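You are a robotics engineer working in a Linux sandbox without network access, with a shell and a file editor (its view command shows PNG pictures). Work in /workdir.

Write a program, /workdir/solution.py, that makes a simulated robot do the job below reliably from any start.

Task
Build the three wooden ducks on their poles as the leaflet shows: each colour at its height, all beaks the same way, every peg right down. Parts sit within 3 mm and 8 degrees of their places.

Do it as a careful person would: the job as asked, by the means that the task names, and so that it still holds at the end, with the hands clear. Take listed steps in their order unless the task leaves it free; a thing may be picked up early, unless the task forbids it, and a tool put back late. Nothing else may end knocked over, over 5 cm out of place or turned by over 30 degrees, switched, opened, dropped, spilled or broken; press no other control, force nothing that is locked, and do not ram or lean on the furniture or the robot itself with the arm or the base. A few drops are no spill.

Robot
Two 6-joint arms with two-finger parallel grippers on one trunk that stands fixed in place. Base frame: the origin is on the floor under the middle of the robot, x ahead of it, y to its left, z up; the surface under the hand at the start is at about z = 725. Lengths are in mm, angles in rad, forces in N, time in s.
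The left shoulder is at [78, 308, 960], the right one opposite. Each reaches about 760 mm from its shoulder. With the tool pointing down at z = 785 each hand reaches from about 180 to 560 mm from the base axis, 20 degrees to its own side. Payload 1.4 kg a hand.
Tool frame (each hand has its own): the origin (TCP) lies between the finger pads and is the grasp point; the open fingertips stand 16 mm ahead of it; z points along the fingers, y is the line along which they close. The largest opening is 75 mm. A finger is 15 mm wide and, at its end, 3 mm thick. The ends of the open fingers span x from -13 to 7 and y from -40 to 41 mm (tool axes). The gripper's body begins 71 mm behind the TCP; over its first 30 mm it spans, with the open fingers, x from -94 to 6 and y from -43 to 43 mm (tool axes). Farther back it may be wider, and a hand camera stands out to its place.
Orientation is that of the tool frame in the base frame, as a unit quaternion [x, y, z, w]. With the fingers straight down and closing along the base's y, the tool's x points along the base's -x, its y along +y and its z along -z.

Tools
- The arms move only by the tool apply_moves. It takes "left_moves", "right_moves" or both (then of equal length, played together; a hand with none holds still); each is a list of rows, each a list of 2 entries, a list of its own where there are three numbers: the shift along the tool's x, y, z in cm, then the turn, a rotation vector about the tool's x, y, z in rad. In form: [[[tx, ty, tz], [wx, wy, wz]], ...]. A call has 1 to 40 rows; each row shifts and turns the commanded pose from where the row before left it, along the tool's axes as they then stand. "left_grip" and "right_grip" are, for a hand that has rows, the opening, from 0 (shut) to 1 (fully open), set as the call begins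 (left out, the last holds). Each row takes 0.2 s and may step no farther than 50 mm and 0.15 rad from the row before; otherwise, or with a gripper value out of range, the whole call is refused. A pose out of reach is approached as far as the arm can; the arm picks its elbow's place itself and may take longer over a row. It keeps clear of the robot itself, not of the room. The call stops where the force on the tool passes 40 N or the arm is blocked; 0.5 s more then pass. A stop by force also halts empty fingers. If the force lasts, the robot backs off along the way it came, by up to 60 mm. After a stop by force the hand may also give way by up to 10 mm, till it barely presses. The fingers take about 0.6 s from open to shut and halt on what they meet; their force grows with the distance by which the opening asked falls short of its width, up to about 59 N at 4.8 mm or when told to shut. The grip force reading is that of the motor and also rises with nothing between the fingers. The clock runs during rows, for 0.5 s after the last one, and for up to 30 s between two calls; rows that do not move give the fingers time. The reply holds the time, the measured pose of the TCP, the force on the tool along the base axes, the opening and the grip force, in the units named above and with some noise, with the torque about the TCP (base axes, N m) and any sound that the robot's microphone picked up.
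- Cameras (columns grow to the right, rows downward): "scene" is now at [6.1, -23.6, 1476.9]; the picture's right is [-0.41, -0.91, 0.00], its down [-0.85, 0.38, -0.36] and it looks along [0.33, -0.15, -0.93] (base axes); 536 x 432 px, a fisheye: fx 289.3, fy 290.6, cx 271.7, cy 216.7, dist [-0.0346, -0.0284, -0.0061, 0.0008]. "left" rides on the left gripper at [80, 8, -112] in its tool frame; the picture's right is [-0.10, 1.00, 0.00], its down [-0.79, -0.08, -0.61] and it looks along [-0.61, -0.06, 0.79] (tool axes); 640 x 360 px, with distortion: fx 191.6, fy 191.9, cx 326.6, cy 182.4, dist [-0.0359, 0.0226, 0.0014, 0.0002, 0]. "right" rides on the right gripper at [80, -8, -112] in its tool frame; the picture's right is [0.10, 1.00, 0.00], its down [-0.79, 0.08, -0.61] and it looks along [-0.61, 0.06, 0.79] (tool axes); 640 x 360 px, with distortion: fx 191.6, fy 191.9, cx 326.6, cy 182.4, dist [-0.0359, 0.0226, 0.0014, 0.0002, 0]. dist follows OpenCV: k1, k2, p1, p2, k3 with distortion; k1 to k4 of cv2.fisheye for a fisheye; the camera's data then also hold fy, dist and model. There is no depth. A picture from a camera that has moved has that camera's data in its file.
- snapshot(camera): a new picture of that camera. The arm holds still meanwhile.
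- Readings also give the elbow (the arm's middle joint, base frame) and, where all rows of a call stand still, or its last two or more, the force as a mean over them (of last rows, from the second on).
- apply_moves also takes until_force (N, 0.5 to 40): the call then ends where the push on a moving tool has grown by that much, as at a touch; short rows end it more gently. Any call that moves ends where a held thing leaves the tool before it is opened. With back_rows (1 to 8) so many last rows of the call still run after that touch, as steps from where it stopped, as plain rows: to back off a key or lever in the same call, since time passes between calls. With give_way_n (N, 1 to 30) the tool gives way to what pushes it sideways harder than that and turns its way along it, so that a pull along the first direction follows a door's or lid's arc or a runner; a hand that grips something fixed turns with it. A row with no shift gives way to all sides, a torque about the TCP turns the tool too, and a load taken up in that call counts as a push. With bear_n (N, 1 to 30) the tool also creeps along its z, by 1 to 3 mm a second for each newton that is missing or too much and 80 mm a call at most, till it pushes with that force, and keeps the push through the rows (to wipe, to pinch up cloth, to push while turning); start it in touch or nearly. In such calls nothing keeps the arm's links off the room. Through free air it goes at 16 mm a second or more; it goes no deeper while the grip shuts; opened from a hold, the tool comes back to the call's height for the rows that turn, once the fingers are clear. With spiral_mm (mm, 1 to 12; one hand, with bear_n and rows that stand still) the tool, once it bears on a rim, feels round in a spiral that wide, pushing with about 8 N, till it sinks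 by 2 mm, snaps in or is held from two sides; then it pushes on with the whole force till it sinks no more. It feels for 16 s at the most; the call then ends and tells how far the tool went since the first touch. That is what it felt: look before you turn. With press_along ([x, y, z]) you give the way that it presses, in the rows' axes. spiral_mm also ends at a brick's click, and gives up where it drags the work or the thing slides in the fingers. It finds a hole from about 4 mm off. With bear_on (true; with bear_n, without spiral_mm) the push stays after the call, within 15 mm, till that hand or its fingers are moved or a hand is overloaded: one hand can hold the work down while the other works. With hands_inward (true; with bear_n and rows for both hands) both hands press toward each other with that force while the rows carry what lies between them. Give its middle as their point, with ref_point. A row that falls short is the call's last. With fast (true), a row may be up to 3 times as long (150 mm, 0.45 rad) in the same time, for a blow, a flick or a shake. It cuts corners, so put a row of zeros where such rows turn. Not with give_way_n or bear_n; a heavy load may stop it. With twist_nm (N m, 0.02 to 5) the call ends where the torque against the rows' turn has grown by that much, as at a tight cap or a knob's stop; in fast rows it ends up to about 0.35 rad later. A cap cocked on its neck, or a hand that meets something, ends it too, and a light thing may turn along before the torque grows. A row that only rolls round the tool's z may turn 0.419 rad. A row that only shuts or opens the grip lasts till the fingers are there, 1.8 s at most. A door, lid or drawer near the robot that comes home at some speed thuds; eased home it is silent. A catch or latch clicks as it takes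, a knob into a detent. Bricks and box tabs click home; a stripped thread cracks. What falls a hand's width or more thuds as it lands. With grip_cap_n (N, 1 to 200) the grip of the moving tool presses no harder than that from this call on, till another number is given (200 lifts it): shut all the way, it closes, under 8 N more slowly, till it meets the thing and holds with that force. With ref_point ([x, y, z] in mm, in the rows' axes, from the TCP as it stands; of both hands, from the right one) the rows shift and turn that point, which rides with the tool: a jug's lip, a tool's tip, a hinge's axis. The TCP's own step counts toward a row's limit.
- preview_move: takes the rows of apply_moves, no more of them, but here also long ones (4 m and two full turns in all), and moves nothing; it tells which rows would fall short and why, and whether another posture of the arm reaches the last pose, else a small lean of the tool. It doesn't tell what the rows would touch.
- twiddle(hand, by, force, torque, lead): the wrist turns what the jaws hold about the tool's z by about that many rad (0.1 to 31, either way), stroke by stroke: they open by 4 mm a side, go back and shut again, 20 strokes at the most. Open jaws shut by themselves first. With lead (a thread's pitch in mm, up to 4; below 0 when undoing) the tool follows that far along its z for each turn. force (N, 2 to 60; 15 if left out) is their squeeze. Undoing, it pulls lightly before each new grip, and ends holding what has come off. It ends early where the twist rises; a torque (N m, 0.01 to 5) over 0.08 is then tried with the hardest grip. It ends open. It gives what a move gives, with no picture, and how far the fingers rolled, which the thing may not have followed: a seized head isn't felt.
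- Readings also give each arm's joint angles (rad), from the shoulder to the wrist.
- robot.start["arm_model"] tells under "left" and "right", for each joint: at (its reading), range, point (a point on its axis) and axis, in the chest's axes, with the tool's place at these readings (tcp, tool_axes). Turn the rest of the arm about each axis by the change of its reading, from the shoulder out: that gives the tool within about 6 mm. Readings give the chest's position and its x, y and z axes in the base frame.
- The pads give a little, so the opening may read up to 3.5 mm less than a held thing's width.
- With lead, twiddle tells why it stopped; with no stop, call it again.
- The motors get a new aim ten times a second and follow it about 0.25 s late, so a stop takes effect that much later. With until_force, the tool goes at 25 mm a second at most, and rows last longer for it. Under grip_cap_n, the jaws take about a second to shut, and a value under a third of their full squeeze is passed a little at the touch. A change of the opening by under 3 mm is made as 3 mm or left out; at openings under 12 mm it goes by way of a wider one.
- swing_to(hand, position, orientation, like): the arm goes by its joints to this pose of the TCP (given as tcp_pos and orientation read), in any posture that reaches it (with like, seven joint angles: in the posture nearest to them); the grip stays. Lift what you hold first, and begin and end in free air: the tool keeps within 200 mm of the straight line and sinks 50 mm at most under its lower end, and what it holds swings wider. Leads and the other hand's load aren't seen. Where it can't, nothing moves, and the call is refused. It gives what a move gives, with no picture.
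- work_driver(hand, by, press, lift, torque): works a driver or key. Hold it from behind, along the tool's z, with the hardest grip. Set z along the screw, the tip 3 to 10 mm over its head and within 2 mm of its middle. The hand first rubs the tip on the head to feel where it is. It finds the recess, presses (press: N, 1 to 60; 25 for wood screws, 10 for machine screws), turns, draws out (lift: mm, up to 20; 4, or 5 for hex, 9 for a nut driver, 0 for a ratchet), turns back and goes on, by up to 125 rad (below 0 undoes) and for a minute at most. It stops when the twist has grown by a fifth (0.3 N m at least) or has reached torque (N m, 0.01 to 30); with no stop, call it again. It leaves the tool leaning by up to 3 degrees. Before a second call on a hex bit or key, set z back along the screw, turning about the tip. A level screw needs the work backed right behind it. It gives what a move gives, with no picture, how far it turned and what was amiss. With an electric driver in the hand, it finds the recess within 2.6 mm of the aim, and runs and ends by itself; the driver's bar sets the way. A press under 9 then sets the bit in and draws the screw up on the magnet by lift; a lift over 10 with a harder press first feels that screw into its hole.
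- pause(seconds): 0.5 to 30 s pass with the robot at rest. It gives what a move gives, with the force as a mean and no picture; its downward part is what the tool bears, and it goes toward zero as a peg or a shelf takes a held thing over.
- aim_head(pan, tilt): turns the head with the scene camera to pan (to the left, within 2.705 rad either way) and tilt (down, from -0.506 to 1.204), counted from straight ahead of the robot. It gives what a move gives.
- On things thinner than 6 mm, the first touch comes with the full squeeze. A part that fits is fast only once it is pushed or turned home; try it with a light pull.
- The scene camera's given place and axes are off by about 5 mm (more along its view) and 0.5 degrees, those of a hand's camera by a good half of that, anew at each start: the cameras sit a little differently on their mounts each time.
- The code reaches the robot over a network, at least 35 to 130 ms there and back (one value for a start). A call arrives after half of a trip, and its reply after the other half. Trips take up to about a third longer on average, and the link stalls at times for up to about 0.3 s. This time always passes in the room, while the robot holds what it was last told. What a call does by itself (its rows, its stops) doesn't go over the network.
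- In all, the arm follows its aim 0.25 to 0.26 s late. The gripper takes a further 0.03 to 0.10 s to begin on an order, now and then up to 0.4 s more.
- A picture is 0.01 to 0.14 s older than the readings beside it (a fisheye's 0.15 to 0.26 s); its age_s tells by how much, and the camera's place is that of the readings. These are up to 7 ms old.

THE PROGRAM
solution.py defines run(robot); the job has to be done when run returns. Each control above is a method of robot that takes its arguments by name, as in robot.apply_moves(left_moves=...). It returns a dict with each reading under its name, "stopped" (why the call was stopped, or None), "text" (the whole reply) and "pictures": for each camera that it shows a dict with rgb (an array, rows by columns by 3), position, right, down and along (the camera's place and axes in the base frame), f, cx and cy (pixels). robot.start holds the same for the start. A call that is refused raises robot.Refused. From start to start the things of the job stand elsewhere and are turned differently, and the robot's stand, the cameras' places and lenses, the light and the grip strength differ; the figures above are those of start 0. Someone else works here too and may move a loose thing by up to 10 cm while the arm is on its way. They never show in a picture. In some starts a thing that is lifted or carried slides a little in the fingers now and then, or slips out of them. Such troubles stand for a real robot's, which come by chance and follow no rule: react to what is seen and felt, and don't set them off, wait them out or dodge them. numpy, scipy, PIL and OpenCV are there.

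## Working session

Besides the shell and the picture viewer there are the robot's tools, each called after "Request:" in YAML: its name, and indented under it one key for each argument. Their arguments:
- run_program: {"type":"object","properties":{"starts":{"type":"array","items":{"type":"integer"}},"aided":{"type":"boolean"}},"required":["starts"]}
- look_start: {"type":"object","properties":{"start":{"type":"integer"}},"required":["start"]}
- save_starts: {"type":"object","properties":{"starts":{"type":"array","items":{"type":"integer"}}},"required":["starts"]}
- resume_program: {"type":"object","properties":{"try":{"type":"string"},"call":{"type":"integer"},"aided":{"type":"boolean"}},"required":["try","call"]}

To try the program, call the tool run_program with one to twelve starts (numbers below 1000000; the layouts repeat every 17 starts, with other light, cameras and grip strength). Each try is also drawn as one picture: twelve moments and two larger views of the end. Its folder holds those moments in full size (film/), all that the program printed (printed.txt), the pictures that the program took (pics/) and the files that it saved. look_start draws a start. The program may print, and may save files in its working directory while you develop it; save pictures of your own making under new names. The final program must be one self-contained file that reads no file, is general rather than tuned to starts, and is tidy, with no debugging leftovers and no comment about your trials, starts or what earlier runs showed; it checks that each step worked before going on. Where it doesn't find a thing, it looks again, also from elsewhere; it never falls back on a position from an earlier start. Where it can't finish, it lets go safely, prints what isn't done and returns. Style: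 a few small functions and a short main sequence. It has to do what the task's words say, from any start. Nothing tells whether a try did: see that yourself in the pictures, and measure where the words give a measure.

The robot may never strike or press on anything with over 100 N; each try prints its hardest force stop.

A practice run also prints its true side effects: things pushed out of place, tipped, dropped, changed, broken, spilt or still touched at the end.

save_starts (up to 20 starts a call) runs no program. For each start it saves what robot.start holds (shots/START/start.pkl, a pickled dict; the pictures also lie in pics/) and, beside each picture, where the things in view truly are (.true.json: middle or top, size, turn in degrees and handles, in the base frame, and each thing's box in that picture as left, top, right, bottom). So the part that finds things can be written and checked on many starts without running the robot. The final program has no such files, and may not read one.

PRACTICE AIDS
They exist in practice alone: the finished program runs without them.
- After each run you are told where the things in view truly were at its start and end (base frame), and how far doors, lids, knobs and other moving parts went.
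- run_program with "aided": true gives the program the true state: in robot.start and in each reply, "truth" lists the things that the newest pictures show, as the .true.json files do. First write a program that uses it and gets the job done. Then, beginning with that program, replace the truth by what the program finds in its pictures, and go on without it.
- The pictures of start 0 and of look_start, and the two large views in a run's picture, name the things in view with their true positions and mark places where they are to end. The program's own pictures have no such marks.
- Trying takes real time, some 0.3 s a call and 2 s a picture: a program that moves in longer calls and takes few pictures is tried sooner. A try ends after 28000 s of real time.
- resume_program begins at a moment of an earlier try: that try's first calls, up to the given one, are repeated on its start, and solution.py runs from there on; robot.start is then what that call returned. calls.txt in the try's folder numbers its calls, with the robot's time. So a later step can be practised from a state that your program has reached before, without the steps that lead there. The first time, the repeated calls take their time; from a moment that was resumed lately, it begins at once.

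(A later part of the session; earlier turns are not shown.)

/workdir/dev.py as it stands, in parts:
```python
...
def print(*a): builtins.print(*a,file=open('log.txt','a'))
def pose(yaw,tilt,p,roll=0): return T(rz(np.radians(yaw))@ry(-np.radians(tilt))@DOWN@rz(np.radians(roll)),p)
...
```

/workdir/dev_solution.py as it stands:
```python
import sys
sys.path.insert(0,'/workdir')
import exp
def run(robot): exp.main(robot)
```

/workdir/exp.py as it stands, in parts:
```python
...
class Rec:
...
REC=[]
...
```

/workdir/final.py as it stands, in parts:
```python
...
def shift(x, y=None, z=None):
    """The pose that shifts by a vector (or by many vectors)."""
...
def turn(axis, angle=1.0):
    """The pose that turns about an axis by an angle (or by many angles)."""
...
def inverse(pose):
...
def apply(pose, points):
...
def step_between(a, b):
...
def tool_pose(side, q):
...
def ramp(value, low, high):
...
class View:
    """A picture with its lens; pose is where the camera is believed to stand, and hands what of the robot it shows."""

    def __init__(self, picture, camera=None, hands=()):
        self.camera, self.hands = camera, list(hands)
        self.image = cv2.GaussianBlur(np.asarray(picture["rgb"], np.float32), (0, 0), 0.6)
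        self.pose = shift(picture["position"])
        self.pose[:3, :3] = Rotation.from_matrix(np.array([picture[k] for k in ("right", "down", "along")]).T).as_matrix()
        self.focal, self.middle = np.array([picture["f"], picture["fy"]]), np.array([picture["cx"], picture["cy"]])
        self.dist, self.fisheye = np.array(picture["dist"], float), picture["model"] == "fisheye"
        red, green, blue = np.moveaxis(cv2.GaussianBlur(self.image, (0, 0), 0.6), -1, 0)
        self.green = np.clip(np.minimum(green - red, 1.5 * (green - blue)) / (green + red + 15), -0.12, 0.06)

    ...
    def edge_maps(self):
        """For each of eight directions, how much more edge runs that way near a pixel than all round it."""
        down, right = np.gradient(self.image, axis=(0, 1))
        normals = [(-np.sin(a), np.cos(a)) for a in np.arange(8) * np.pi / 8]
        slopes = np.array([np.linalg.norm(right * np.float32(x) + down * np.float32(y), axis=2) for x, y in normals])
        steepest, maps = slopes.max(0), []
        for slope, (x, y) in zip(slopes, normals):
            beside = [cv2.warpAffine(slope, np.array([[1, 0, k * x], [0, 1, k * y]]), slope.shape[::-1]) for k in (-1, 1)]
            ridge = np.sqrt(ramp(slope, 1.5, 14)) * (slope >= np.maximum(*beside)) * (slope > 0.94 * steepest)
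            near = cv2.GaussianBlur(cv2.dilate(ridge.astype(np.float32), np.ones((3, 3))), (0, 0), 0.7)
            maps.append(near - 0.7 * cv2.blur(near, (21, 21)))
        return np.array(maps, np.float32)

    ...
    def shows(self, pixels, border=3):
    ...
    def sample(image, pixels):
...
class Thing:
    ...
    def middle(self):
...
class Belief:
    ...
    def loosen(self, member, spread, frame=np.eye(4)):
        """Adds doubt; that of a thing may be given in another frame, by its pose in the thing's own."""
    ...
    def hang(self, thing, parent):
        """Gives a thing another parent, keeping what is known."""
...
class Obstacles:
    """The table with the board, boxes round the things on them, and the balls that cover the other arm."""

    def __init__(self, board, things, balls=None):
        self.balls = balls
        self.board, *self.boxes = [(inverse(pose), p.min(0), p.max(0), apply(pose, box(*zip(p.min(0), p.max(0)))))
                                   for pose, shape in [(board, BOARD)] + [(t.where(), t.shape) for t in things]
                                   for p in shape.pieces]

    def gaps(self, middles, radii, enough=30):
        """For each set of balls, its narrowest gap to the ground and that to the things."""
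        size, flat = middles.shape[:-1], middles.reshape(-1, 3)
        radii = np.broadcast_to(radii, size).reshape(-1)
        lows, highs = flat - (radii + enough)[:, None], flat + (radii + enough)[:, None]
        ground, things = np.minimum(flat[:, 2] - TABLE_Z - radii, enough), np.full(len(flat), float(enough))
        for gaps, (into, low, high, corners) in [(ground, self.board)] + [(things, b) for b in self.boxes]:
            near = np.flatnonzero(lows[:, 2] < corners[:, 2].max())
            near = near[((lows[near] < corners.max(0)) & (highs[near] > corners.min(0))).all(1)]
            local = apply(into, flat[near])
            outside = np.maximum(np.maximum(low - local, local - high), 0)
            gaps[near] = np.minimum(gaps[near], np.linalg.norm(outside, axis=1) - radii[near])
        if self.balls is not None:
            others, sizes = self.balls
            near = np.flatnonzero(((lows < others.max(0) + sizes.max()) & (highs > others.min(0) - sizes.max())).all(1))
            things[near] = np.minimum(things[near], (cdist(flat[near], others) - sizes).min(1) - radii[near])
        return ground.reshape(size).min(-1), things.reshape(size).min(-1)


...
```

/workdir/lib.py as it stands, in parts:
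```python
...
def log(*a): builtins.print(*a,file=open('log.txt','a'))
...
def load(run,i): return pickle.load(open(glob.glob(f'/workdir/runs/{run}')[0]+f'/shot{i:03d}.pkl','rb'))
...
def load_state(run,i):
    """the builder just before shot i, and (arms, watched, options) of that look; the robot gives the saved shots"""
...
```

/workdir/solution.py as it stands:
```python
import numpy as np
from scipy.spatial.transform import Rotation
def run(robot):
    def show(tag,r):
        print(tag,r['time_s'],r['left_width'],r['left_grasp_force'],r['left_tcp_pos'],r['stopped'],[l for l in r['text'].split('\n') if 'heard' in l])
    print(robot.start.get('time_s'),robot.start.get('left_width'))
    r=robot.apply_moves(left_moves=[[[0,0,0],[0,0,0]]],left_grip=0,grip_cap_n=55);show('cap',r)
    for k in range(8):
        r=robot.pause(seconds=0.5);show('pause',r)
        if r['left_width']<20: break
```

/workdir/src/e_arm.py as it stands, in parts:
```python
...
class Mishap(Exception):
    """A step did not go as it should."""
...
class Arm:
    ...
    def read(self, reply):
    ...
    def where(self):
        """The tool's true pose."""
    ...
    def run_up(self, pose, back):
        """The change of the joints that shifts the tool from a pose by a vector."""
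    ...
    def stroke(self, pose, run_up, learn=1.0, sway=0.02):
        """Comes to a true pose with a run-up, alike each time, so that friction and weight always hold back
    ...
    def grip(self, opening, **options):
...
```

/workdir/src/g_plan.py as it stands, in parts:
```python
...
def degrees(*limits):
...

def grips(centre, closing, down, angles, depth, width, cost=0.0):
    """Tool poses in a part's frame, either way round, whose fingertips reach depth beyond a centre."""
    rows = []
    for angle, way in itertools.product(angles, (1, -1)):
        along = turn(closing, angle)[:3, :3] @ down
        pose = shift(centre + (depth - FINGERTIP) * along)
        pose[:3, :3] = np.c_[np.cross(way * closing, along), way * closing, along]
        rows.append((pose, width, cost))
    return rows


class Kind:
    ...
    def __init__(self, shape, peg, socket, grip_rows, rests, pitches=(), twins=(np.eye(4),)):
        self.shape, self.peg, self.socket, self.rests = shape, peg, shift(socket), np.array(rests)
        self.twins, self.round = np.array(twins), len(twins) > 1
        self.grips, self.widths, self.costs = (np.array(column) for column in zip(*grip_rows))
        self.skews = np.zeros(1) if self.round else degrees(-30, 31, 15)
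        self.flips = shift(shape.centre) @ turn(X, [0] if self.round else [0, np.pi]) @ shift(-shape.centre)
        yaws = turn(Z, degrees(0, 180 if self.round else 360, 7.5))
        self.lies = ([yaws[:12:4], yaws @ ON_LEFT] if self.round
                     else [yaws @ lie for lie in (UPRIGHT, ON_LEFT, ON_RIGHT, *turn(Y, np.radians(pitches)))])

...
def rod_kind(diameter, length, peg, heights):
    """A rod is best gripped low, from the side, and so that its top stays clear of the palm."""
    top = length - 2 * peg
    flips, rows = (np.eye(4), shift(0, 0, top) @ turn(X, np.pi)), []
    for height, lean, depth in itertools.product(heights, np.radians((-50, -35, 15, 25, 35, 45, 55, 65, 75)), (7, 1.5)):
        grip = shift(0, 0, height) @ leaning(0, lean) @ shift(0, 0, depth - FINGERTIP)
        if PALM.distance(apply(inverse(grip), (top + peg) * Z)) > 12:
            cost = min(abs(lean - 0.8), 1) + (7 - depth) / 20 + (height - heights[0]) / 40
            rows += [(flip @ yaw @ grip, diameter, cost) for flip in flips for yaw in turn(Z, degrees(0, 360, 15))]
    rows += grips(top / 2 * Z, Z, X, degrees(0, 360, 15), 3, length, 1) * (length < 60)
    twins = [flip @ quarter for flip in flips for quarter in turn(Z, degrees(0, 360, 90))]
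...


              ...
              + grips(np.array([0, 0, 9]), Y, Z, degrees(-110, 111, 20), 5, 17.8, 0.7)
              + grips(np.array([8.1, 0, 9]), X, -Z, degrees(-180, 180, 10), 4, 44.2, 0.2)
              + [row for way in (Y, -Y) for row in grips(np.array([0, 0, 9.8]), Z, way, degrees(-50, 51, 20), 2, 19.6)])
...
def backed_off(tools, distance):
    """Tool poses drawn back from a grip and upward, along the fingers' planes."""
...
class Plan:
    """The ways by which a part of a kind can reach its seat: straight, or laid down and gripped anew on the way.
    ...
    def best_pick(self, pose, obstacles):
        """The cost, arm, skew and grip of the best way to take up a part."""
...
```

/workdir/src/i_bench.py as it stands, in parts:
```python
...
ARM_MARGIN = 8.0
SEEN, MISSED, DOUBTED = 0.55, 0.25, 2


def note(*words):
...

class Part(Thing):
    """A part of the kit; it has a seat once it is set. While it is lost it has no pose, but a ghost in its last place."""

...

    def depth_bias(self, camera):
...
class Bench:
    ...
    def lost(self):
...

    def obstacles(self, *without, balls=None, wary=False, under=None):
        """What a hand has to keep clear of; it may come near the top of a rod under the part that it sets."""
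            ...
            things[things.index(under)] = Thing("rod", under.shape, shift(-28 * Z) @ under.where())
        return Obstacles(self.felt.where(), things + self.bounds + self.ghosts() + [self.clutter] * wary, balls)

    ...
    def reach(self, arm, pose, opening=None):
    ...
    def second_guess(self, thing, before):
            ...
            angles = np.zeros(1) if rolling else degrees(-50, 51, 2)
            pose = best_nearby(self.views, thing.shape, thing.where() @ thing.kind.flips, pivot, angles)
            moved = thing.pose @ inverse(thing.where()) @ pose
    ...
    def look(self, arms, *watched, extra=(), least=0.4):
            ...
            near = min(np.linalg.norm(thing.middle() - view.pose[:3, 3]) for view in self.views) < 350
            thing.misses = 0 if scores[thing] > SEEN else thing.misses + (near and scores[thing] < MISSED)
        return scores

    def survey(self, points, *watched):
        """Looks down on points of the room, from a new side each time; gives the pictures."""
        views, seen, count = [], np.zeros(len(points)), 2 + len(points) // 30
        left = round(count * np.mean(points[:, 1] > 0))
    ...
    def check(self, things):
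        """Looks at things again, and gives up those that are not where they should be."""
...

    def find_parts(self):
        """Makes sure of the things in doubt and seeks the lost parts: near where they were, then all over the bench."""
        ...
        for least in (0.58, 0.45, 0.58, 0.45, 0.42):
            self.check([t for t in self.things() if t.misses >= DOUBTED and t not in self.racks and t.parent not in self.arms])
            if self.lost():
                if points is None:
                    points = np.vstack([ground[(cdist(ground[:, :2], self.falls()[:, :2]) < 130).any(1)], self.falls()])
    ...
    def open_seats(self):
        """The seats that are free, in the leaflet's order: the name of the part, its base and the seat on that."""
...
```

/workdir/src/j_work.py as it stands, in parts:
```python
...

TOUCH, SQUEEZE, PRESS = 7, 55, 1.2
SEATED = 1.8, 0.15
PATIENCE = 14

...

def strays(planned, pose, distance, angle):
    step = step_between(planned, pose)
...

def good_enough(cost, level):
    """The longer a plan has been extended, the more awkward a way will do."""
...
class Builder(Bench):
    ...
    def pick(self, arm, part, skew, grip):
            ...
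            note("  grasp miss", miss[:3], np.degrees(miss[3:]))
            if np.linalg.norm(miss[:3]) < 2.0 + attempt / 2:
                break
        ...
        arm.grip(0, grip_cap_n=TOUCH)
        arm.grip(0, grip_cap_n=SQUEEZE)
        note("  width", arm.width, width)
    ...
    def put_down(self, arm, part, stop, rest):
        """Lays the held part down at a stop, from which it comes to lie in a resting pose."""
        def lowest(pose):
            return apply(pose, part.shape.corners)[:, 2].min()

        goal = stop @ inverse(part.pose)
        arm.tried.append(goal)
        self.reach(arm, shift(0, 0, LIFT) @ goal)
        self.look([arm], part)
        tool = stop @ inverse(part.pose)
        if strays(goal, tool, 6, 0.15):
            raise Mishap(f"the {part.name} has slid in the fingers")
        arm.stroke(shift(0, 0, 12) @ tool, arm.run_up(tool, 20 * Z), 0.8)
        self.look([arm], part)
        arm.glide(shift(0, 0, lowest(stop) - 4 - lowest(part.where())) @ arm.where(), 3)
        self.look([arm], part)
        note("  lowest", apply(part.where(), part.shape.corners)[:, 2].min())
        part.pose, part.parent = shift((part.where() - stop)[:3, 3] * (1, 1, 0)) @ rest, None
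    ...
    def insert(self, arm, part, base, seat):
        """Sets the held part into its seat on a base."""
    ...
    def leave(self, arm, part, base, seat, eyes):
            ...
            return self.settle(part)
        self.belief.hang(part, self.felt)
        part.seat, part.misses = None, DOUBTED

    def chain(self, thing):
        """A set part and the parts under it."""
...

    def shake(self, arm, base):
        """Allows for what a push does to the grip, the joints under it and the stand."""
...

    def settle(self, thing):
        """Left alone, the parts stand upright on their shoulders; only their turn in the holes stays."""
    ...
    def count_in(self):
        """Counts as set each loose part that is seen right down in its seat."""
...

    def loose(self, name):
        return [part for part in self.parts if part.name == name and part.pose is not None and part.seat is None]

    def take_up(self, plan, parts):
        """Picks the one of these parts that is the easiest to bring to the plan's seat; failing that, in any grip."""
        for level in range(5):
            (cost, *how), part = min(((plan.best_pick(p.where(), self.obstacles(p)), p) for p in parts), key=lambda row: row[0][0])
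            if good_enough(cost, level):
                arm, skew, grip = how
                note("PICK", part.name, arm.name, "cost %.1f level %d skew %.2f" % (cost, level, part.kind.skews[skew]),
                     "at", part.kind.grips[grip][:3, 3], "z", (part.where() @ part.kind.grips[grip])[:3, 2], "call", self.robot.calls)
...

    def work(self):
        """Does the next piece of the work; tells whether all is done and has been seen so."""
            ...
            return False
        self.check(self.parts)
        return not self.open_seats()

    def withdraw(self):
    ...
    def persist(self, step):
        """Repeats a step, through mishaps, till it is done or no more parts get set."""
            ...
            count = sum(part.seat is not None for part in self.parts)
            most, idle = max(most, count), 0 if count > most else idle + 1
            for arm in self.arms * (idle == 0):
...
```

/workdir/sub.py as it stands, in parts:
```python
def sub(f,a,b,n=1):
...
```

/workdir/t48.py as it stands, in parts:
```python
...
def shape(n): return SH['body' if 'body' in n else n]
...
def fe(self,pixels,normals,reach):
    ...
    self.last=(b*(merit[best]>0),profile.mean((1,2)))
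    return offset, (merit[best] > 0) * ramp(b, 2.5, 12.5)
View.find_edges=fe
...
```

Request:
resume_program:
  try: "036_start1"
  call: 666
  aided: true

```text
start 1: the program ran to its end; ended at 1657 s after 2 calls; force stops 0; side effects: none; picture: runs/039_start1/film.png
truly, at the start (base frame, mm): short pole middle [500.0, -245.0, 783.0], turned -90.0 degrees; red duck body middle [463.0, 44.0, 750.0], turned -131.0 degrees; duck neck middle [474.0, -93.0, 762.0], turned -97.0 degrees; duck head middle [616.0, 323.0, 743.0], turned -15.0 degrees; long pole middle [500.0, -305.0, 813.0], turned -90.0 degrees; yellow duck body middle [558.0, 440.0, 750.0], turned -177.0 degrees; duck neck middle [467.0, -330.0, 762.0], turned -125.0 degrees; duck head middle [445.0, 453.0, 734.0], turned -104.0 degrees; middle pole middle [500.0, -185.0, 798.0], turned -90.0 degrees; blue duck body middle [489.0, 355.0, 750.0], turned 115.0 degrees; duck neck middle [652.0, -248.0, 762.0], turned -47.0 degrees; duck head middle [440.0, 145.0, 738.0], turned -27.0 degrees; walnut stand middle [610.0, 35.0, 749.0], turned -90.0 degrees; duck kit board middle [600.0, 35.0, 736.0], turned -90.0 degrees
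truly, at the end (base frame, mm): short pole middle [606.0, 131.0, 799.0], turned -89.0 degrees; red duck body middle [606.0, 125.0, 851.0], turned -89.0 degrees; duck neck middle [606.0, 151.0, 876.0], turned 2.0 degrees; duck head middle [554.0, 61.0, 778.0], turned 31.0 degrees; long pole middle [608.0, 34.0, 829.0], turned -89.0 degrees; yellow duck body middle [608.0, 28.0, 910.0], turned -89.0 degrees; duck neck middle [608.0, 53.0, 936.0], turned -89.0 degrees; duck head middle [606.0, 161.0, 903.0], turned -88.0 degrees; middle pole middle [610.0, -63.0, 814.0], turned -89.0 degrees; blue duck body middle [610.0, -70.0, 880.0], turned -89.0 degrees; duck neck middle [610.0, -44.0, 906.0], turned 1.0 degrees; duck head middle [609.0, -34.0, 933.0], turned -90.0 degrees; walnut stand middle [608.0, 34.0, 749.0], turned -89.0 degrees; duck kit board middle [600.0, 35.0, 736.0], turned -90.0 degrees; wooden ducks leaflet middle [893.0, 281.0, 858.0], turned -92.0 degrees
1654.7 41.0
cap 1655.5 41.0 48.5 [605.2, 67.2, 981.2] None []
pause 1656.6 15.7 0.1 [605.2, 67.1, 981.5] None []
```

```bash
cd /workdir; cp dev_solution.py solution.py; grep -h "  width" runs/036_*/log.txt | awk '{k=$3; n[k]++; s[k]+=$2; if(!(k in lo)||$2<lo[k])lo[k]=$2; if($2>hi[k])hi[k]=$2} END{for(k in n) print k,n[k],s[k]/n[k],lo[k],hi[k]}' | sort -n; grep -h "grasp miss" runs/036_*/log.txt | sed 's/\[ */[/g' | awk -F'[][]' '{split($2,a," "); n++; for(i=1;i<=3;i++){s[i]+=a[i]*a[i]; m[i]+=a[i]}; if(sqrt(a[1]^2+a[2]^2+a[3]^2)>2)c++} END{print n,c,m[1]/n,m[2]/n,m[3]/n,sqrt(s[1]/n),sqrt(s[2]/n),sqrt(s[3]/n)}'; cat sub.py; grep -n "yellow body\|long pole" runs/036_start34/log.txt | grep -v shot | tail; cat runs/036_start34/printed.txt | tail -5; python3 tr.py 036_start34 300 330 "yellow body" | tail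 -4 | cut -c1-150
```

```text
14 24 12.6583 12.4 12.8
16 27 14.6667 14.4 14.8
17.8 13 17.3385 17.2 17.5
21.8 43 21.393 21.2 21.6
23.3 25 23.536 23.2 23.7
44.2 21 41.5762 40.8 41.8
198 55 0.224697 0.00439394 -0.321364 1.28223 1.02244 1.09545
def sub(f,a,b,n=1):
    f={x[0]:'/workdir/src/'+x for x in __import__('os').listdir('/workdir/src')}.get(f,f)
    s=open(f).read();assert s.count(a)==n,(f,s.count(a),a);open(f,'w').write(s.replace(a,b))
377:      again long pole 0.57 -> 0.55 115 -> 112
381:      again long pole 0.56 -> 0.56 119 -> 120
385:      again long pole 0.58 -> 0.56 145 -> 143
390:      again long pole 0.58 -> 0.57 150 -> 147
395:      again long pole 0.54 -> 0.51 159 -> 157
567:      again long pole 0.58 -> 0.58 52 -> 53
571:      again long pole 0.43 -> 0.46 50 -> 52
575:      again long pole 0.63 -> 0.66 75 -> 79
579:      again long pole 0.59 -> 0.60 65 -> 68
612:      again long pole 0.49 -> 0.47 69 -> 79
Trying again: the head is not where it was
Trying again: the right arm did not get there: stopped in row 17 (right hand): the held thing left the tool; the commanded pose is now the measured one
306 T B [ 509 -121 910] y-90 t0 s0.5
307 T B [ 510 -119 910] y-90 t0 s0.7
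308 T B [ 509 -118 910] y-90 t0 s0.1
309 T B [ 510 -118 910] y-90 t0 s0.5
```

```bash
cd /workdir; python3 - <<'E'
from lib import *
rec={r['i']:r for r in pickle.load(open('runs/036_start48/rec.pkl','rb'))}
for i in (182,183,184,185):
    p=load('036_start48',i);r=p['read'];b,(arms,w,k)=load_state('036_start48',i);a=arms[0]
    print(i,r['time_s'],r['right_width'],r['right_tcp_pos'],r['right_ft_force'],'neck in tool',apply(inverse(a.where()),w[0].middle()),'sag',a.sag*1000,a.sway)
b,(arms,w,k)=load_state('036_start48',184);a=arms[0]
back=a.run_up(a.where(),(backed_off(a.where(),25)-a.where())[:3,3]);print(back*1000)
T=lambda q:apply(inverse(tool_pose(a.side,a.joints)),apply(tool_pose(a.side,q),15*Z))
for nm,d in (('back',back),('sway',1.6*back+.01*a.sway),('aim',a.aim-a.joints),('drag',JOINT_DRAG*a.sway)): print(nm,T(a.joints+d))
print(w[0].where()[:3,2],w[0].middle())
E
python3 zo.py 036_start48 183,184,185 neck 90 3 3
```

```text
182 998.5 38.6 [559.9, -261.7, 818.9] [-10.7, 4.3, 0.2] neck in tool [29.82 -0.89 60.78] sag [0. 0. 0. 0. 0. 0.] None
183 1002.7 38.6 [560.9, -252.7, 788.6] [1.0, 0.1, 1.1] neck in tool [12.55 -0.28 35.88] sag [ 0.55  5.47 -7.25  4.94 -2.28 -1.62] [-1 -1 -1  1 -1 -1]
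184 1006.5 38.6 [562.6, -240.5, 769.5] [0.0, -1.0, 1.5] neck in tool [ 3.14 -0.18 16.42] sag [ 1.22  6.43 -5.31  1.44 -3.11 -3.77] [-1 -1 -1  1 -1 -1]
185 1010.4 38.6 [562.9, -239.1, 767.1] [1.2, -1.3, 1.0] neck in tool [ 1.45  0.1  14.76] sag [ 1.11  5.43 -5.53  3.46 -4.41 -5.39] [-1 -1 -1  1 -1 -1]
[-23.13 -31.18 -32.2   96.2   -1.41 -40.12]
back [-10.98   1.77  -7.46]
sway [-22.71   0.26 -28.76]
aim [ 8.02  3.89 23.1 ]
drag [-7.22 -3.77  9.04]
[ 0. -0.  1.] [ 568.76 -219.36  762.05]
```

View /workdir/v/a.png

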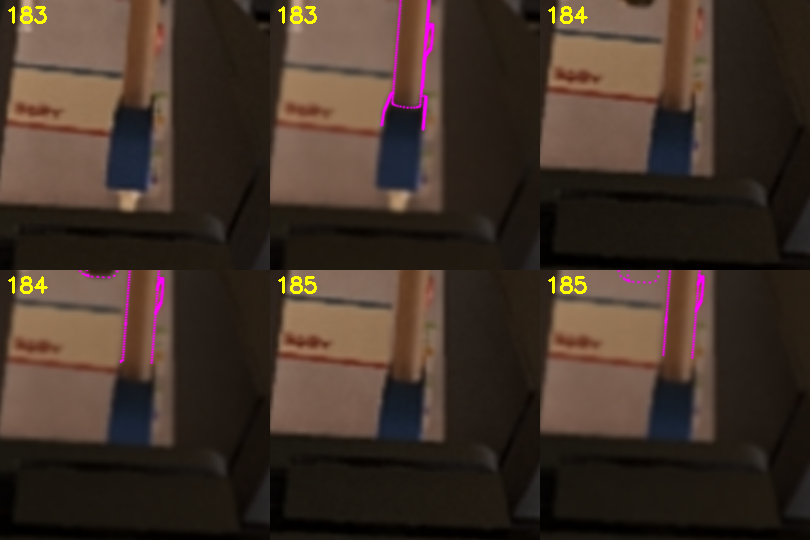

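```bash
cd /workdir; python3 - <<'E'
from lib import *
rec=pickle.load(open('runs/036_start34/rec.pkl','rb'))
r=rec[-1]
for n,p,par,sc in r['things']: print(n,p[:3,3],par,sc)
print(r['i'])
E
tail -32 runs/036_start34/log.txt | cut -c1-130; ls runs/036_start34/film
```

```text
stand [ 518.42 -114.11  734.  ] None 0.8810148142491253
rack [ 408.48 -394.07  734.  ] felt nan
rack [ 483.47 -394.21  734.  ] felt nan
long pole [ 518.54 -113.76  764.01] stand 0.36334669411604503
middle pole [ 517.42 -211.09  764.18] stand 0.6946292854983561
short pole [519.37 -17.04 764.29] stand 0.7922278079416303
red body [519.49 -17.02 834.68] short pole 0.8164886029489826
blue body [ 517.27 -210.94  864.58] middle pole 0.8520390126658868
yellow body [ 518.81 -111.92  894.01] long pole 0.5424194787375091
head [519.21 -90.84 953.63] neck 0.7893402076785871
head [519.84   2.97 894.47] neck 0.928431174662286
head [ 517.57 -191.15  924.49] neck 0.8127425355221325
neck [ 517.58 -191.11  888.13] blue body 0.984512114360778
neck [519.89   2.82 858.25] red body nan
neck [519.28 -91.26 917.47] yellow body 0.9582141845065363
309
  LOST head
      again stand 0.64 -> 0.68 91 -> 99
    shot 288 r [ 0.6 -1.   0.7] felt 0.85 stand 0.64 t 1.0
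      again stand 0.64 -> 0.72 174 -> 189
    shot 289 r [-0.1  0.7  0.3] felt 0.99 stand 0.64 t 1.2
    shot 290 r [0.5 1.1 0. ] felt 0.96 stand 0.87 t 0.6
      again stand 0.64 -> 0.63 41 -> 40
    shot 291 l [-0.1 -0.3 -0.2] felt 0.72 stand 0.64 t 0.8
      again stand 0.58 -> 0.60 75 -> 77
    shot 292 l [-0.5 -2.  -0.4] felt 0.90 stand 0.58 t 1.5
    shot 293 l [ 0.1 -0.1  1.6] felt 0.98 stand 0.79 t 0.6
    shot 294 l [-0.2 -0.8  0.4] felt 0.77 stand 0.72 t 0.5
    shot 295 l [-0.6 -0.8  0.9] felt 1.00 stand 0.74 t 0.6
    shot 296 r [ 1.7 -1.5  0.4] felt 0.97 stand 0.88 t 0.7
    shot 297 r [ 1.1  0.4 -2.5] felt 0.93 stand 0.75 t 0.6
    shot 298 r [1.1 0.  0.4] felt 1.00 stand 0.95 t 0.7
    shot 299 r [ 1.  -0.3  1.6] felt 1.00 stand 0.90 t 0.6
    shot 300 r [ 0.8  0.5 -2.8] felt 0.98 stand 0.73 t 0.6
    shot 301 r [ 0.6 -1.4 -0.6] felt 0.97 stand 0.87 t 0.7
    shot 302 r [ 0.7 -1.   0.4] felt 0.93 stand 0.83 t 0.6
    shot 303 r [ 0.9 -1.2 -0.2] felt 0.97 stand 0.73 t 0.6
  found head 0.54 [518.62 -82.01 964.21] 1.00
    shot 304 r [ 0.6 -1.1 -0.8] felt 0.98 stand 0.76 head 0.78 t 0.6
    shot 305 r [-0.2 -1.9 -1.1] felt 1.00 stand 0.68 head 0.92 t 0.4
    shot 306 r [ 0.1 -0.8 -0.5] felt 0.99 stand 0.93 long pol 0.70 t 0.5
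      again stand 0.62 -> 0.63 78 -> 82
      again long pole 0.49 -> 0.47 69 -> 79
    shot 307 r [-0.6  1.6  0.5] felt 0.99 stand 0.62 long pol 0.49 t 1.6
      again middle pole 0.67 -> 0.61 57 -> 50
    shot 308 r [ 0.4  2.2 -1.1] felt 0.99 stand 0.83 middle p 0.67 t 1.1
    shot 309 r [-1.  -0.7 -2.4] felt 0.96 stand 0.88 middle p 0.69 t 0.6
END calls 719 shots 310 real 2259 time 1886.2 cpu 494 MB 450
00_0s.png
01_31s.png
02_110s.png
03_180s.png
04_295s.png
05_419s.png
06_650s.png
07_897s.png
08_1118s.png
09_1310s.png
10_1618s.png
11_1886s.png
```

```bash
cd /workdir; cat tr.py; python3 - <<'E'
from lib import *
p=load('036_start1',283)
for t in p['truth'][:3]: print(t)
for run in sorted(glob.glob('runs/03[56]_*')): print(run, load(run[5:],5)['truth'] is not None,end='; ')
E
```

```text
# tr.py run first last name: truth and belief of a kind of part
from lib import *
d=f'/workdir/runs/{sys.argv[1]}';R={r['i']:r for r in pickle.load(open(d+'/rec.pkl','rb'))};name=sys.argv[4]
def shape(n): return STAND if n=='stand' else RACK if n=='rack' else BODY if 'body' in n else KINDS[n].shape
for k in range(0,40):
    c=[t['centre'] for t in load(sys.argv[1],k)['truth'] or [] if 'board' in t['name']]
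    if c: S0=np.array([c[0][0],c[0][1],734]);break
last=None
for i in range(int(sys.argv[2]),int(sys.argv[3])+1):
    if i not in R: continue
    r=R[i];M=shift(S0)@inverse(r['felt'])
    tr=[t for t in load(sys.argv[1],i)['truth'] or [] if name in t['name']]
    s='T '+' '.join('%s y%d t%d'%(np.array(t['centre'],int),t['yaw'],t['tilt']) for t in tr)+' B '+' '.join('%s y%d t%d s%.1f'%(apply(M@q,shape(n).centre).round().astype(int),(np.degrees(heading(M@q))+360)%360-180,np.degrees(np.arccos(q[2,2].clip(-1,1))),sc if sc is not None else -1) for n,q,pa,sc in r['things'] if n==name and sc==sc)
    print(i,s.replace('  ',' ').replace('  ',' '))
{'name': 'short pole', 'centre': [606.0, 131.0, 799.0], 'size': [16.0, 16.0, 94.0], 'yaw': -89.0, 'tilt': 0, 'foot_top_z': [752.0, 846.0]}
{'name': 'red duck body', 'centre': [606.0, 124.0, 850.0], 'size': [88.0, 22.0, 33.0], 'yaw': -89.0, 'tilt': 0, 'foot_top_z': [834.0, 867.0]}
{'name': 'duck neck', 'centre': [606.0, 150.0, 876.0], 'size': [14.0, 14.0, 56.0], 'yaw': 2.0, 'tilt': 0, 'foot_top_z': [848.0, 904.0]}
runs/035_start1 True; runs/035_start12 True; runs/035_start2 True; runs/035_start3 True; runs/035_start4 True; runs/035_start5 True; runs/035_start8 True; runs/036_start1 True; runs/036_start12 True; runs/036_start34 True; runs/036_start41 True; runs/036_start43 True; runs/036_start44 True; runs/036_start45 True; runs/036_start48 True; runs/036_start49 True; 
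```

```bash
cd /workdir; cat > fin.py <<'E'
from lib import *
for run in sorted(sum([glob.glob('runs/'+a+'*') for a in sys.argv[1:]],[])):
    n=len(glob.glob(run+'/shot*.pkl'));best=None
    for i in range(n-1,max(n-14,0),-1):
        T=load(run[5:],i)['truth'] or []
        if any('stand' in t['name'] for t in T) and (best is None or len(T)>len(best)): best=T
    if not best: print(run,'none');continue
    s=[t for t in best if 'stand' in t['name']][0];M=inverse(shift(s['centre'])@turn(Z,np.radians(s['yaw']+90)))
    out=[]
    for hy,dz in((97.2,0),(0,60),(-97.2,30)):
        for nm,y,z in(('pole',0,50+dz/2),('body',-6,101+dz),('neck',20,127.3+dz),('head',28.3,154+dz)):
            c=[(apply(M,np.array(t['centre']))-(0,hy+y,z),t) for t in best if nm in t['name']]
            d,t=min(c,key=lambda r:np.linalg.norm(r[0])) if c else (np.ones(3)*99,None)
            out.append('-' if np.linalg.norm(d)>12 else '%d,%d,%d%s'%(*np.round(d),'t%d'%t['tilt'] if t['tilt']%180 else ''))
        out.append('|')
    print(run[5:].ljust(12),' '.join(out))
E
python3 fin.py 035 036
```

```text
035_start1   -1,0,0 - - - | 0,0,0 - - - | 0,0,0 - - - |
035_start12  0,-1,0 0,-1,0 0,-1,0 0,0,0 | 0,0,0 1,0,0 -1,-1,0 - | 1,0,0 1,0,0 2,-1,0 - |
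035_start2   -1,-1,0 -1,-1,0 -1,-1,0 0,0,0 | 0,-1,0 -1,-1,0 0,-1,0 0,0,0 | 0,-1,0 0,-1,0 1,-1,0 0,1,0 |
035_start3   0,0,0 0,-1,0 1,-1,0 1,0,0 | 0,0,0 0,0,0 0,0,0 0,1,0 | 0,0,0 0,0,0 -1,0,0 -1,2,0 |
035_start4   0,0,0 0,-1,0 1,-1,0 1,0,0 | 0,0,0 0,-1,0 0,-1,0 0,1,0 | 0,0,0 -1,-1,0 0,-1,0 0,1,0 |
035_start5   0,0,0 0,-1,0 -1,0,0 0,0,0 | 0,0,0 0,-1,0 1,-1,0 1,1,0 | 0,0,0 0,-1,0 0,0,0 0,1,0 |
035_start8   0,0,0 0,0,0 2,-1,0 2,0,0 | 0,0,0 0,-1,0 0,-1,0 0,0,0 | 0,0,0 0,0,0 1,0,0 2,1,0 |
036_start1   0,0,0 0,0,0 -1,0,0 -1,2,0 | 0,0,0 0,0,0 -1,0,0 - | 0,0,0 0,-1,0 1,-1,0 0,1,0 |
036_start12  0,0,0 1,-1,0 -1,-1,0 -1,0,0 | 0,0,0 1,-1,0 0,-1,0 0,0,0 | 0,-1,0 0,-1,0 0,-1,0 0,1,0 |
036_start34  -1,0,0 -1,0,0 -1,0,0 -1,1,0 | 0,2,0t1 0,4,1t1 0,4,0t1 0,7,0t1 | 1,0,0 1,1,0 0,0,0 0,2,0 |
036_start41  0,0,0 0,-1,0 1,-1,0 2,0,0 | 0,0,0 0,-1,0 0,0,0 1,1,0 | 0,-1,0 -1,-1,0 0,-1,0 0,1,0 |
036_start43  0,-1,0 0,-1,0 1,-1,0 1,0,0 | 0,0,0 -1,-1,0 -1,-1,0 -1,1,0 | -1,-1,0 -1,-1,0 0,-1,0 0,1,0 |
036_start44  1,0,0 1,0,0 - - | 0,0,0 - - - | 0,0,0 0,-1,0 - - |
036_start45  1,-1,0 1,-1,0 1,-1,0 2,0,0 | 1,-1,0 1,-1,0 1,-1,0 1,1,0 | 0,-1,0 0,-1,0 0,-1,0 1,1,0 |
036_start48  0,0,0 0,0,0 -1,0,0 - | 0,0,0 -1,0,0 - - | 0,0,0 0,-1,0 0,0,0 - |
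036_start49  0,0,0 0,-1,0 1,-1,0 1,0,0 | 0,0,0 0,-1,0 -1,-1,0 -1,1,0 | 0,0,0 0,-1,0 -1,-1,0 -1,1,0 |
```

```bash
cd /workdir; python3 - <<'E'
from sub import sub
# brightness
sub('c','''        self.green = np.clip(''','''        self.dimness = np.maximum(140 / (cv2.blur(self.image.mean(2), (5, 5)) + 20), 1)
        self.green = np.clip(''')
sub('c','np.sqrt(ramp(slope, 1.5, 14))','np.sqrt(ramp(slope * self.dimness, 1.5, 14))')
sub('c','(merit[best] > 0) * ramp(b, 2.5, 12.5)','(merit[best] > 0) * ramp(b * self.sample(self.dimness, pixels), 2.5, 12.5)')
sub('c','''    """A picture with its lens; pose is where the camera is believed to stand, and hands what of the robot it shows."""''',
'''    """A picture with its lens; pose is where the camera is believed to stand, and hands what of the robot it shows.

    green: where it has the felt's colour; dimness: by how much the lack of light weakens its edges."""''')
# squeeze
sub('g','def grips(centre, closing, down, angles, depth, width, cost=0.0):','''FIRM, GENTLE = 55, 15


def grips(centre, closing, down, angles, depth, width, cost=0.0, squeeze=FIRM):''')
sub('g','rows.append((pose, width, cost))','rows.append((pose, width, cost, squeeze))')
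sub('g','self.grips, self.widths, self.costs = (','self.grips, self.widths, self.costs, self.squeezes = (')
sub('g','rows += [(flip @ yaw @ grip, diameter, cost) for','rows += [(flip @ yaw @ grip, diameter, cost, FIRM) for')
sub('g','degrees(-180, 180, 10), 4, 44.2, 0.2)','degrees(-180, 180, 10), 4, 43.5, 0.6, GENTLE)')
sub('j','TOUCH, SQUEEZE, PRESS = 7, 55, 1.2','TOUCH, PRESS = 7, 1.2')
sub('j','arm.grip(0, grip_cap_n=SQUEEZE)','arm.grip(0, grip_cap_n=int(kind.squeezes[grip]))')
# flips
sub('i','thing.where() @ thing.kind.flips, pivot, angles)','thing.where() @ thing.kind.flips[:1 if held else 2], pivot, angles)')
# slack
sub('f','''    """The table with the board, boxes round the things on them, and the balls that cover the other arm."""

    def __init__(self, board, things, balls=None):
        self.balls = balls''','''    """The table with the board, boxes round the things on them, and the balls that cover the other arm.

    slack: how much nearer than usual the things may be passed."""

    def __init__(self, board, things, balls=None, slack=0):
        self.balls, self.slack = balls, slack''')
sub('f','things.reshape(size).min(-1)','things.reshape(size).min(-1) + self.slack')
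sub('i','def obstacles(self, *without, balls=None, wary=False, under=None):','def obstacles(self, *without, balls=None, wary=False, under=None, slack=0):')
sub('i','[self.clutter] * wary, balls)','[self.clutter] * wary, balls, slack)')
sub('j','''        """Picks the one of these parts that is the easiest to bring to the plan's seat; failing that, in any grip."""
        for level in range(5):
            (cost, *how), part = min(((plan.best_pick(p.where(), self.obstacles(p)), p) for p in parts), key=lambda row: row[0][0])
''','''        """Picks the one of these parts that is the easiest to bring to the plan's seat; failing that, in any grip
        and with less room."""
        for level, slack in enumerate((0, 0, 0, 0, 0, 3, 6)):
            picks = [(plan.best_pick(part.where(), self.obstacles(part, slack=slack)), part) for part in parts]
            (cost, *how), part = min(picks, key=lambda row: row[0][0])
''')
sub('j','''            if np.linalg.norm(miss[:3]) < 2.0 + attempt / 2:''','''            if np.linalg.norm(miss[:3]) < 2.0 + attempt / 2 + 1.2 * (kind.round and abs(part.where()[2, 2]) > 0.9):''')
sub('j','''        def lowest(pose):
            return apply(pose, part.shape.corners)[:, 2].min()

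        goal = stop @ inverse(part.pose)
        arm.tried.append(goal)
        self.reach(arm, shift(0, 0, LIFT) @ goal)
        self.look([arm], part)
        tool = stop @ inverse(part.pose)
        if strays(goal, tool, 6, 0.15):
            raise Mishap(f"the {part.name} has slid in the fingers")
        arm.stroke(shift(0, 0, 12) @ tool, arm.run_up(tool, 20 * Z), 0.8)
        self.look([arm], part)
''','''        def lowest(pose):
            return apply(pose, part.shape.corners)[:, 2].min()

        def look():
            self.look([arm], part)
            if strays(goal, stop @ inverse(part.pose), 6, 0.15):
                raise Mishap(f"the {part.name} has slid in the fingers")

        goal = stop @ inverse(part.pose)
        arm.tried.append(goal)
        self.reach(arm, shift(0, 0, LIFT) @ goal)
        look()
        arm.stroke(shift(0, 0, 12) @ stop @ inverse(part.pose), arm.run_up(goal, 20 * Z), 0.8)
        look()
''')
E
cat > t50.py <<'E'
from lib import *
import lib
lib.note=print
b,(arms,w,k)=load_state('036_start48',193)
b.robot.calls=0
name,base,seat=b.open_seats()[0];parts=b.loose(name)
plan = Plan(b.arms, parts[0].kind, base.where() @ seat, b.obstacles(*parts[:len(parts) == 1], under=base))
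b.pick=lambda arm,part,skew,grip:print(arm.name,part.where()@part.kind.grips[grip])
t=time.time();b.take_up(plan,parts);print(time.time()-t)
E
python3 t50.py
```

```text
PICK neck right cost 12.1 level 5 skew 0.00 at [-2.02 -7.53 32.14] z [ 0.43 -0.29 -0.85] call 0
right [[  -0.85    0.31    0.43  548.22]
 [   0.19    0.94   -0.29 -181.46]
 [  -0.49   -0.16   -0.85  762.32]
 [   0.      0.      0.      1.  ]]
1.9590766429901123
```

```bash
cd /workdir; cat > t51.py <<'E'
from lib import *
for run in sorted(glob.glob('runs/036_*')):
    run=run[5:];out=[];prev=False
    for f in sorted(glob.glob(f'runs/{run}/st*.pkl'))[100:300]:
        i=int(f[-7:-4]);b,_=load_state(run,i)
        h=[p for p in b.parts if p.name=='head' and p.parent in b.arms and abs(p.pose[1,0])>.9]
        if h:
            g=inverse(h[0].pose)
            if not prev: out.append([])
            out[-1].append((apply(g,(FINGERTIP-4)*Z),np.degrees(np.arcsin(g[2,1]*np.sign(g[0,1]))),h[0].parent.width))
        prev=bool(h)
    for o in out: print(run,len(o),o[0][0],o[-1][0],'%.1f'%o[-1][1],o[0][2],o[-1][2])
E
python3 t51.py
```

```text
036_start1 12 [ 8.1  -1.72  8.88] [ 9.28 -2.35  8.48] 1.0 41.8 41.8
036_start1 5 [8.1  0.23 8.39] [8.91 0.89 8.87] 0.8 41.6 41.6
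036_start1 5 [ 8.1  -4.13 10.59] [ 8.54 -3.02 11.55] 1.4 41.2 41.0
036_start12 5 [ 8.1  -0.86  8.13] [ 8.7  -0.33  8.08] 0.5 41.8 41.8
036_start12 4 [ 8.1  -1.51  8.12] [ 8.51 -3.68 10.43] 4.4 41.8 41.8
036_start12 5 [ 8.1  -2.74 11.13] [ 8.9  -2.5  11.44] 0.7 41.0 41.0
036_start34 4 [ 8.1  -0.59  5.73] [9.1  0.46 4.91] 1.5 41.6 41.6
036_start34 6 [ 8.1  -2.41  8.67] [ 9.23 -0.94  8.45] 0.9 41.6 41.6
036_start34 5 [ 8.1  -3.39 10.97] [ 8.72 -1.9  11.21] 1.3 40.8 40.8
036_start41 5 [ 8.1  -2.4  10.09] [ 9.2  -3.17  9.6 ] 1.7 41.8 41.8
036_start41 4 [ 8.1  -1.08  8.26] [8.64 6.62 9.88] -1.1 41.8 41.8
036_start41 5 [ 8.1  -1.51  8.17] [ 9.09 -0.73  8.73] 0.2 41.8 41.8
036_start41 5 [ 8.1  -2.27  8.39] [ 8.58 -4.4   8.83] 2.3 41.8 41.8
036_start43 5 [ 8.1  -1.4   8.86] [9.19 0.34 8.53] 0.2 41.6 41.6
036_start45 5 [8.1  1.69 7.79] [8.89 2.21 7.86] 0.5 41.8 41.8
036_start45 7 [ 8.1  -1.94  9.95] [ 8.84 -2.87 10.15] 1.0 41.5 41.5
036_start45 5 [ 8.1  -1.22  9.13] [ 9.12  0.53 10.69] 1.4 41.5 41.5
036_start49 6 [ 8.1  -1.04  7.11] [ 9.02 -1.55  7.93] 1.6 41.5 41.5
036_start49 4 [ 8.1  -2.51  9.9 ] [ 8.74 -2.4   9.76] 1.2 41.5 41.0
036_start49 4 [ 8.1  -2.23  7.27] [ 8.85 -1.83  6.57] 1.6 41.5 41.5
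036_start49 6 [ 8.1  -1.74  8.77] [ 8.86 -2.21  8.7 ] 0.0 41.8 41.8
```

```bash
cd /workdir; python3 - <<'E'
from sub import sub
sub('g','''              + grips(np.array([8.1, 0, 9]), X, -Z, degrees(-180, 180, 10), 4, 43.5, 0.6, GENTLE)
''','''              + grips(np.array([9.1, 0, 10.7]), X, -Z, degrees(-60, 61, 10), 7, 42.2, 0.7, GENTLE)
              + grips(np.array([9.1, 0, 6]), X, -Z, degrees(-180, 180, 10), 4, 42.2, 0.5, GENTLE)
''')
s=open('src/j_work.py').read()
def cut(a,b):
    global s
    i,j=s.index(a),s.index(b);t=s[i:j];s=s[:i]+s[j:];return t
chain=cut('    def chain(self','    def shake(self')
rest=cut('    def settle(self','    def take_up(self')
open('src/j_work.py','w').write(s)
sub('i','    def obstacles(self, *without',chain+rest[rest.index('    def loose('):]+'    def obstacles(self, *without')
sub('i','    def find_parts(self):',rest[:rest.index('    def loose(')]+'''    def unseat(self, part):
        self.belief.hang(part, self.felt)
        part.seat, part.misses = None, DOUBTED

    def find_parts(self):''')
sub('j','''        self.belief.hang(part, self.felt)
        part.seat, part.misses = None, DOUBTED
''','''        self.unseat(part)
''')
sub('i','''and t.parent not in self.arms])
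            if self.lost():''','''and t.parent not in self.arms])
            self.count_in()
            if self.lost():''')
sub('i','''            thing.misses = 0 if scores[thing] > SEEN else thing.misses + (near and scores[thing] < MISSED)
''','''            thing.misses = 0 if scores[thing] > SEEN else thing.misses + (near and scores[thing] < MISSED)
        for part in self.parts:
            if part.seat is not None and scores[part] > SEEN:
                for base in self.chain(part):
                    base.misses = 0
''')
sub('j','''        self.check(self.parts)
        return not self.open_seats()
''','''        self.inspect()
        return not self.open_seats()
''')
sub('j','''    def work(self):''','''    def inspect(self):
        """Looks each duck over; its head is to be set anew if it is off its place, as on a duck that leans."""
        for head in [part for part in self.parts if part.name == "head"]:
            duck = self.chain(head)
            place = functools.reduce(np.matmul, [part.seat for part in duck[::-1]])
            for part in duck:
                self.belief.loosen(part, [0.1, 0.1, 0.2, 0.015, 0.015, 0.02])
            self.survey(np.array([part.middle() for part in duck]), *duck)
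            note("  inspect", step_between(self.stand.where() @ place, head.where()) * (1, 1, 1, 57, 57, 57))
            if strays(self.stand.where() @ place, head.where(), *PLACED):
                return self.unseat(head)
        self.check(self.parts)

    def work(self):''')
sub('j','SEATED = 1.8, 0.15\n','')
sub('i','SEEN, MISSED, DOUBTED = 0.55, 0.25, 2\n','SEEN, MISSED, DOUBTED = 0.55, 0.25, 2\nSEATED, PLACED = (1.8, 0.15), (3.3, 0.15)\n')
sub('j','0 if count > most else idle + 1','0 if count > most else idle + 1 + 2 * bool(self.lost())')
E
grep -n "def count_in" -A12 src/i_bench.py
```

```text
286:    def count_in(self):
287-        """Counts as set each loose part that is seen right down in its seat."""
288-        for name, base, seat in self.open_seats():
289-            for part in self.loose(name):
290-                for twin in part.kind.twins:
291-                    if part.parent not in self.arms and not strays(base.where() @ seat, part.where() @ twin, *SEATED):
292-                        self.belief.hang(part, base)
293-                        part.pose, part.seat = part.pose @ twin, seat
294-                        self.settle(part)
295-                        return self.count_in()
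296-
297-    def unseat(self, part):
298-        self.belief.hang(part, self.felt)
```

```bash
cd /workdir; python3 - <<'E'
from sub import sub
sub('i','''                    if part.parent not in self.arms and not strays(base.where() @ seat, part.where() @ twin, *SEATED):
''','''                    if not (part.parent in self.arms or strays(base.where() @ seat, part.where() @ twin, *SEATED)
                            or strays(self.place_of(base) @ seat, part.where() @ twin, *PLACED)):
''')
sub('i','''    def loose(self''','''    def place_of(self, thing):
        """The pose that the leaflet gives a set part."""
        return thing.where() if thing is self.stand else self.place_of(thing.parent) @ thing.seat

    def loose(self''')
sub('j','''            place = functools.reduce(np.matmul, [part.seat for part in duck[::-1]])
''','')
sub('j','self.stand.where() @ place, head','self.place_of(head), head',2)
s=open('src/j_work.py').read();i,j=s.index('def strays'),s.index('def good_enough');t=s[i:j];open('src/j_work.py','w').write(s[:i]+s[j:])
sub('i','class Part(Thing):',t+'class Part(Thing):')
E
cat >> exp.py <<'E'
def resume(robot,run,i,first=None):
    import traceback
    r=Rec(robot);t0=time.time();b,_=load_state(run,i);b.robot=r;r.n=i
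    for a in b.arms: a.robot=r
    try:
        if first: first(b)
        b.persist(b.work);b.persist(b.withdraw);builtins.print('open',[s[0] for s in b.open_seats()])
    except Exception: log(traceback.format_exc());builtins.print(traceback.format_exc()[-300:])
    pickle.dump(REC,open('rec.pkl','wb'));log('END calls',r.calls,'real %d'%(time.time()-t0))
E
cat > res.sh <<'E'
#!/bin/bash
# res.sh run shot: writes a resuming solution.py, prints the call
echo "import sys;sys.path.insert(0,'/workdir')
import exp
def run(robot): exp.resume(robot,'$1',$2)" > solution.py
grep snapshot runs/$1/calls.txt | sed -n "$(( $2 + 1 ))p" | awk '{print "call",$1-1}'
E
chmod +x res.sh; cat dev_solution.py; ./res.sh 036_start34 306; cat fdry.sh; sed -n 1,30p dry.py
```

```text
import sys
sys.path.insert(0,'/workdir')
import exp
def run(robot): exp.main(robot)
call 711
export OMP_NUM_THREADS=1 OPENBLAS_NUM_THREADS=1; (timeout 550 python3 dry.py 0 1 2 3 4 5 6 > v/o1.txt 2>v/e1.txt & timeout 550 python3 dry.py 7 8 9 10 11 12 > v/o2.txt 2>v/e2.txt; wait); cat v/o1.txt v/o2.txt; tail -qn 4 v/e1.txt v/e2.txt
# planner feasibility without a robot
from t29 import *
import lib
class Stub:
    calls=0
def dry(run):
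    lib.ROOM=ROOM
    _,d=get(run);b=Builder(Fake(run));b.robot=Stub;b.felt.pose=d['felt'];b.stand.pose=d['stand'];out=[]
    for t in d['truth']:
        n=t['name'].replace('duck ','');p=[p for p in b.lost() if p.name==n][0];c=t['centre'].copy()
        R=turn(Z,np.radians(t['yaw']+180))@(ON_LEFT if t['tilt']>80 else UPRIGHT)
        if 5<t['tilt']<80:
            r=apply(inverse(d['felt']),c);o=Y*np.sign(r[1]) if abs(r[1])-410>abs(r[0])-145 else X*np.sign(r[0]);R=turn(np.cross(Z,o),np.radians(t['tilt']))@R
        p.pose=shift(c)@R@shift(-p.shape.centre)
        low=apply(p.pose,p.shape.corners)[:,2].min()
        if low<725: p.pose=shift(0,0,725-low)@p.pose
    def play(a,path,opening=None,**k):
        a.joints=a.aim=np.array(path[-1]);a.pose=tool_pose(a.side,a.joints)
        if opening: a.width=opening
    Arm.play=play
    for a in b.arms: a.play([a.parking])
    def pick(arm,part,skew,grip):
        k=part.kind;T=part.where()@k.skewed(np.eye(4)[None])[0,skew]@k.grips[grip]
        b.reach(arm,backed_off(T,APPROACH),k.widths[grip]+PICK_MARGIN);part.parent=arm;part.pose=inverse(k.grips[grip]);arm.width=k.widths[grip]-1;arm.play([arm.joints_for(shift(0,0,LIFT)@T)[0]])
    def put(arm,part,stop,rest):
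        b.reach(arm,shift(0,0,LIFT)@stop@inverse(part.pose));arm.play([arm.joints_for(backed_off(stop@inverse(part.pose),APPROACH))[0]],arm.width+12);part.parent=None;part.pose=rest
    def ins(arm,part,base,seat):
        T=lambda g:shift(0,0,part.kind.peg+g)@base.where()@seat@inverse(part.pose);peg=part.kind.peg
        gap=b.obstacles(base).gaps(*robot_balls(arm,arm.joints_for(T(-peg))[0],hand_balls(arm.side,arm.width)))[1]
        b.reach(arm,T(LIFT-peg));e=b.post_lookout(arm,(base.where()@seat)[:3,3],[T(3),T(-peg),T(45),backed_off(T(-peg),APPROACH)],base)
```

Request:
resume_program:
  try: "036_start34"
  call: 711
  aided: true

```text
start 34: the program ran to its end; ended at 2794 s after 394 calls; force stops 0; side effects: none; picture: runs/040_start34/film.png
truly, at the start (base frame, mm): short pole middle [400.0, -395.0, 783.0], turned -90.0 degrees; red duck body middle [428.0, 309.0, 746.0], turned 32.0 degrees; duck neck middle [346.0, -117.0, 753.0], turned 81.0 degrees; duck head middle [514.0, 310.0, 738.0], turned -55.0 degrees; long pole middle [400.0, -455.0, 813.0], turned -90.0 degrees; yellow duck body middle [510.0, 119.0, 750.0], turned -90.0 degrees; duck neck middle [370.0, -368.0, 762.0], turned -23.0 degrees; duck head middle [385.0, 39.0, 743.0], turned 131.0 degrees; middle pole middle [400.0, -335.0, 798.0], turned -90.0 degrees; blue duck body middle [375.0, 214.0, 750.0], turned 130.0 degrees; duck neck middle [410.0, -521.0, 762.0], turned -131.0 degrees; duck head middle [344.0, 109.0, 739.0], turned -152.0 degrees; walnut stand middle [510.0, -115.0, 749.0], turned -90.0 degrees; duck kit board middle [500.0, -115.0, 736.0], turned -90.0 degrees
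truly, at the end (base frame, mm): short pole middle [512.0, -19.0, 799.0], turned -91.0 degrees; red duck body middle [512.0, -25.0, 850.0], turned -91.0 degrees; duck neck middle [510.0, -193.0, 906.0], turned -1.0 degrees; duck head middle [512.0, -82.0, 963.0], turned -91.0 degrees; long pole middle [511.0, -114.0, 829.0], turned -92.0 degrees; yellow duck body middle [511.0, -119.0, 911.0], turned -92.0 degrees; duck neck middle [512.0, -92.0, 936.0], turned -2.0 degrees; duck head middle [512.0, 11.0, 903.0], turned -91.0 degrees; middle pole middle [510.0, -213.0, 814.0], turned -91.0 degrees; blue duck body middle [510.0, -219.0, 880.0], turned -91.0 degrees; duck neck middle [512.0, 1.0, 876.0], turned -91.0 degrees; duck head middle [510.0, -184.0, 933.0], turned -91.0 degrees
truly, parts that move: ginger sweet carton back flap turns from 0 (shut) to 108 (open) degrees: 106 at the start, 106 to 106 on the way, 106 at the end; ginger sweet carton left flap turns from 0 (shut) to 108 (open) degrees: 100 at the start, 100 to 100 on the way, 100 at the end
open ['head']
```

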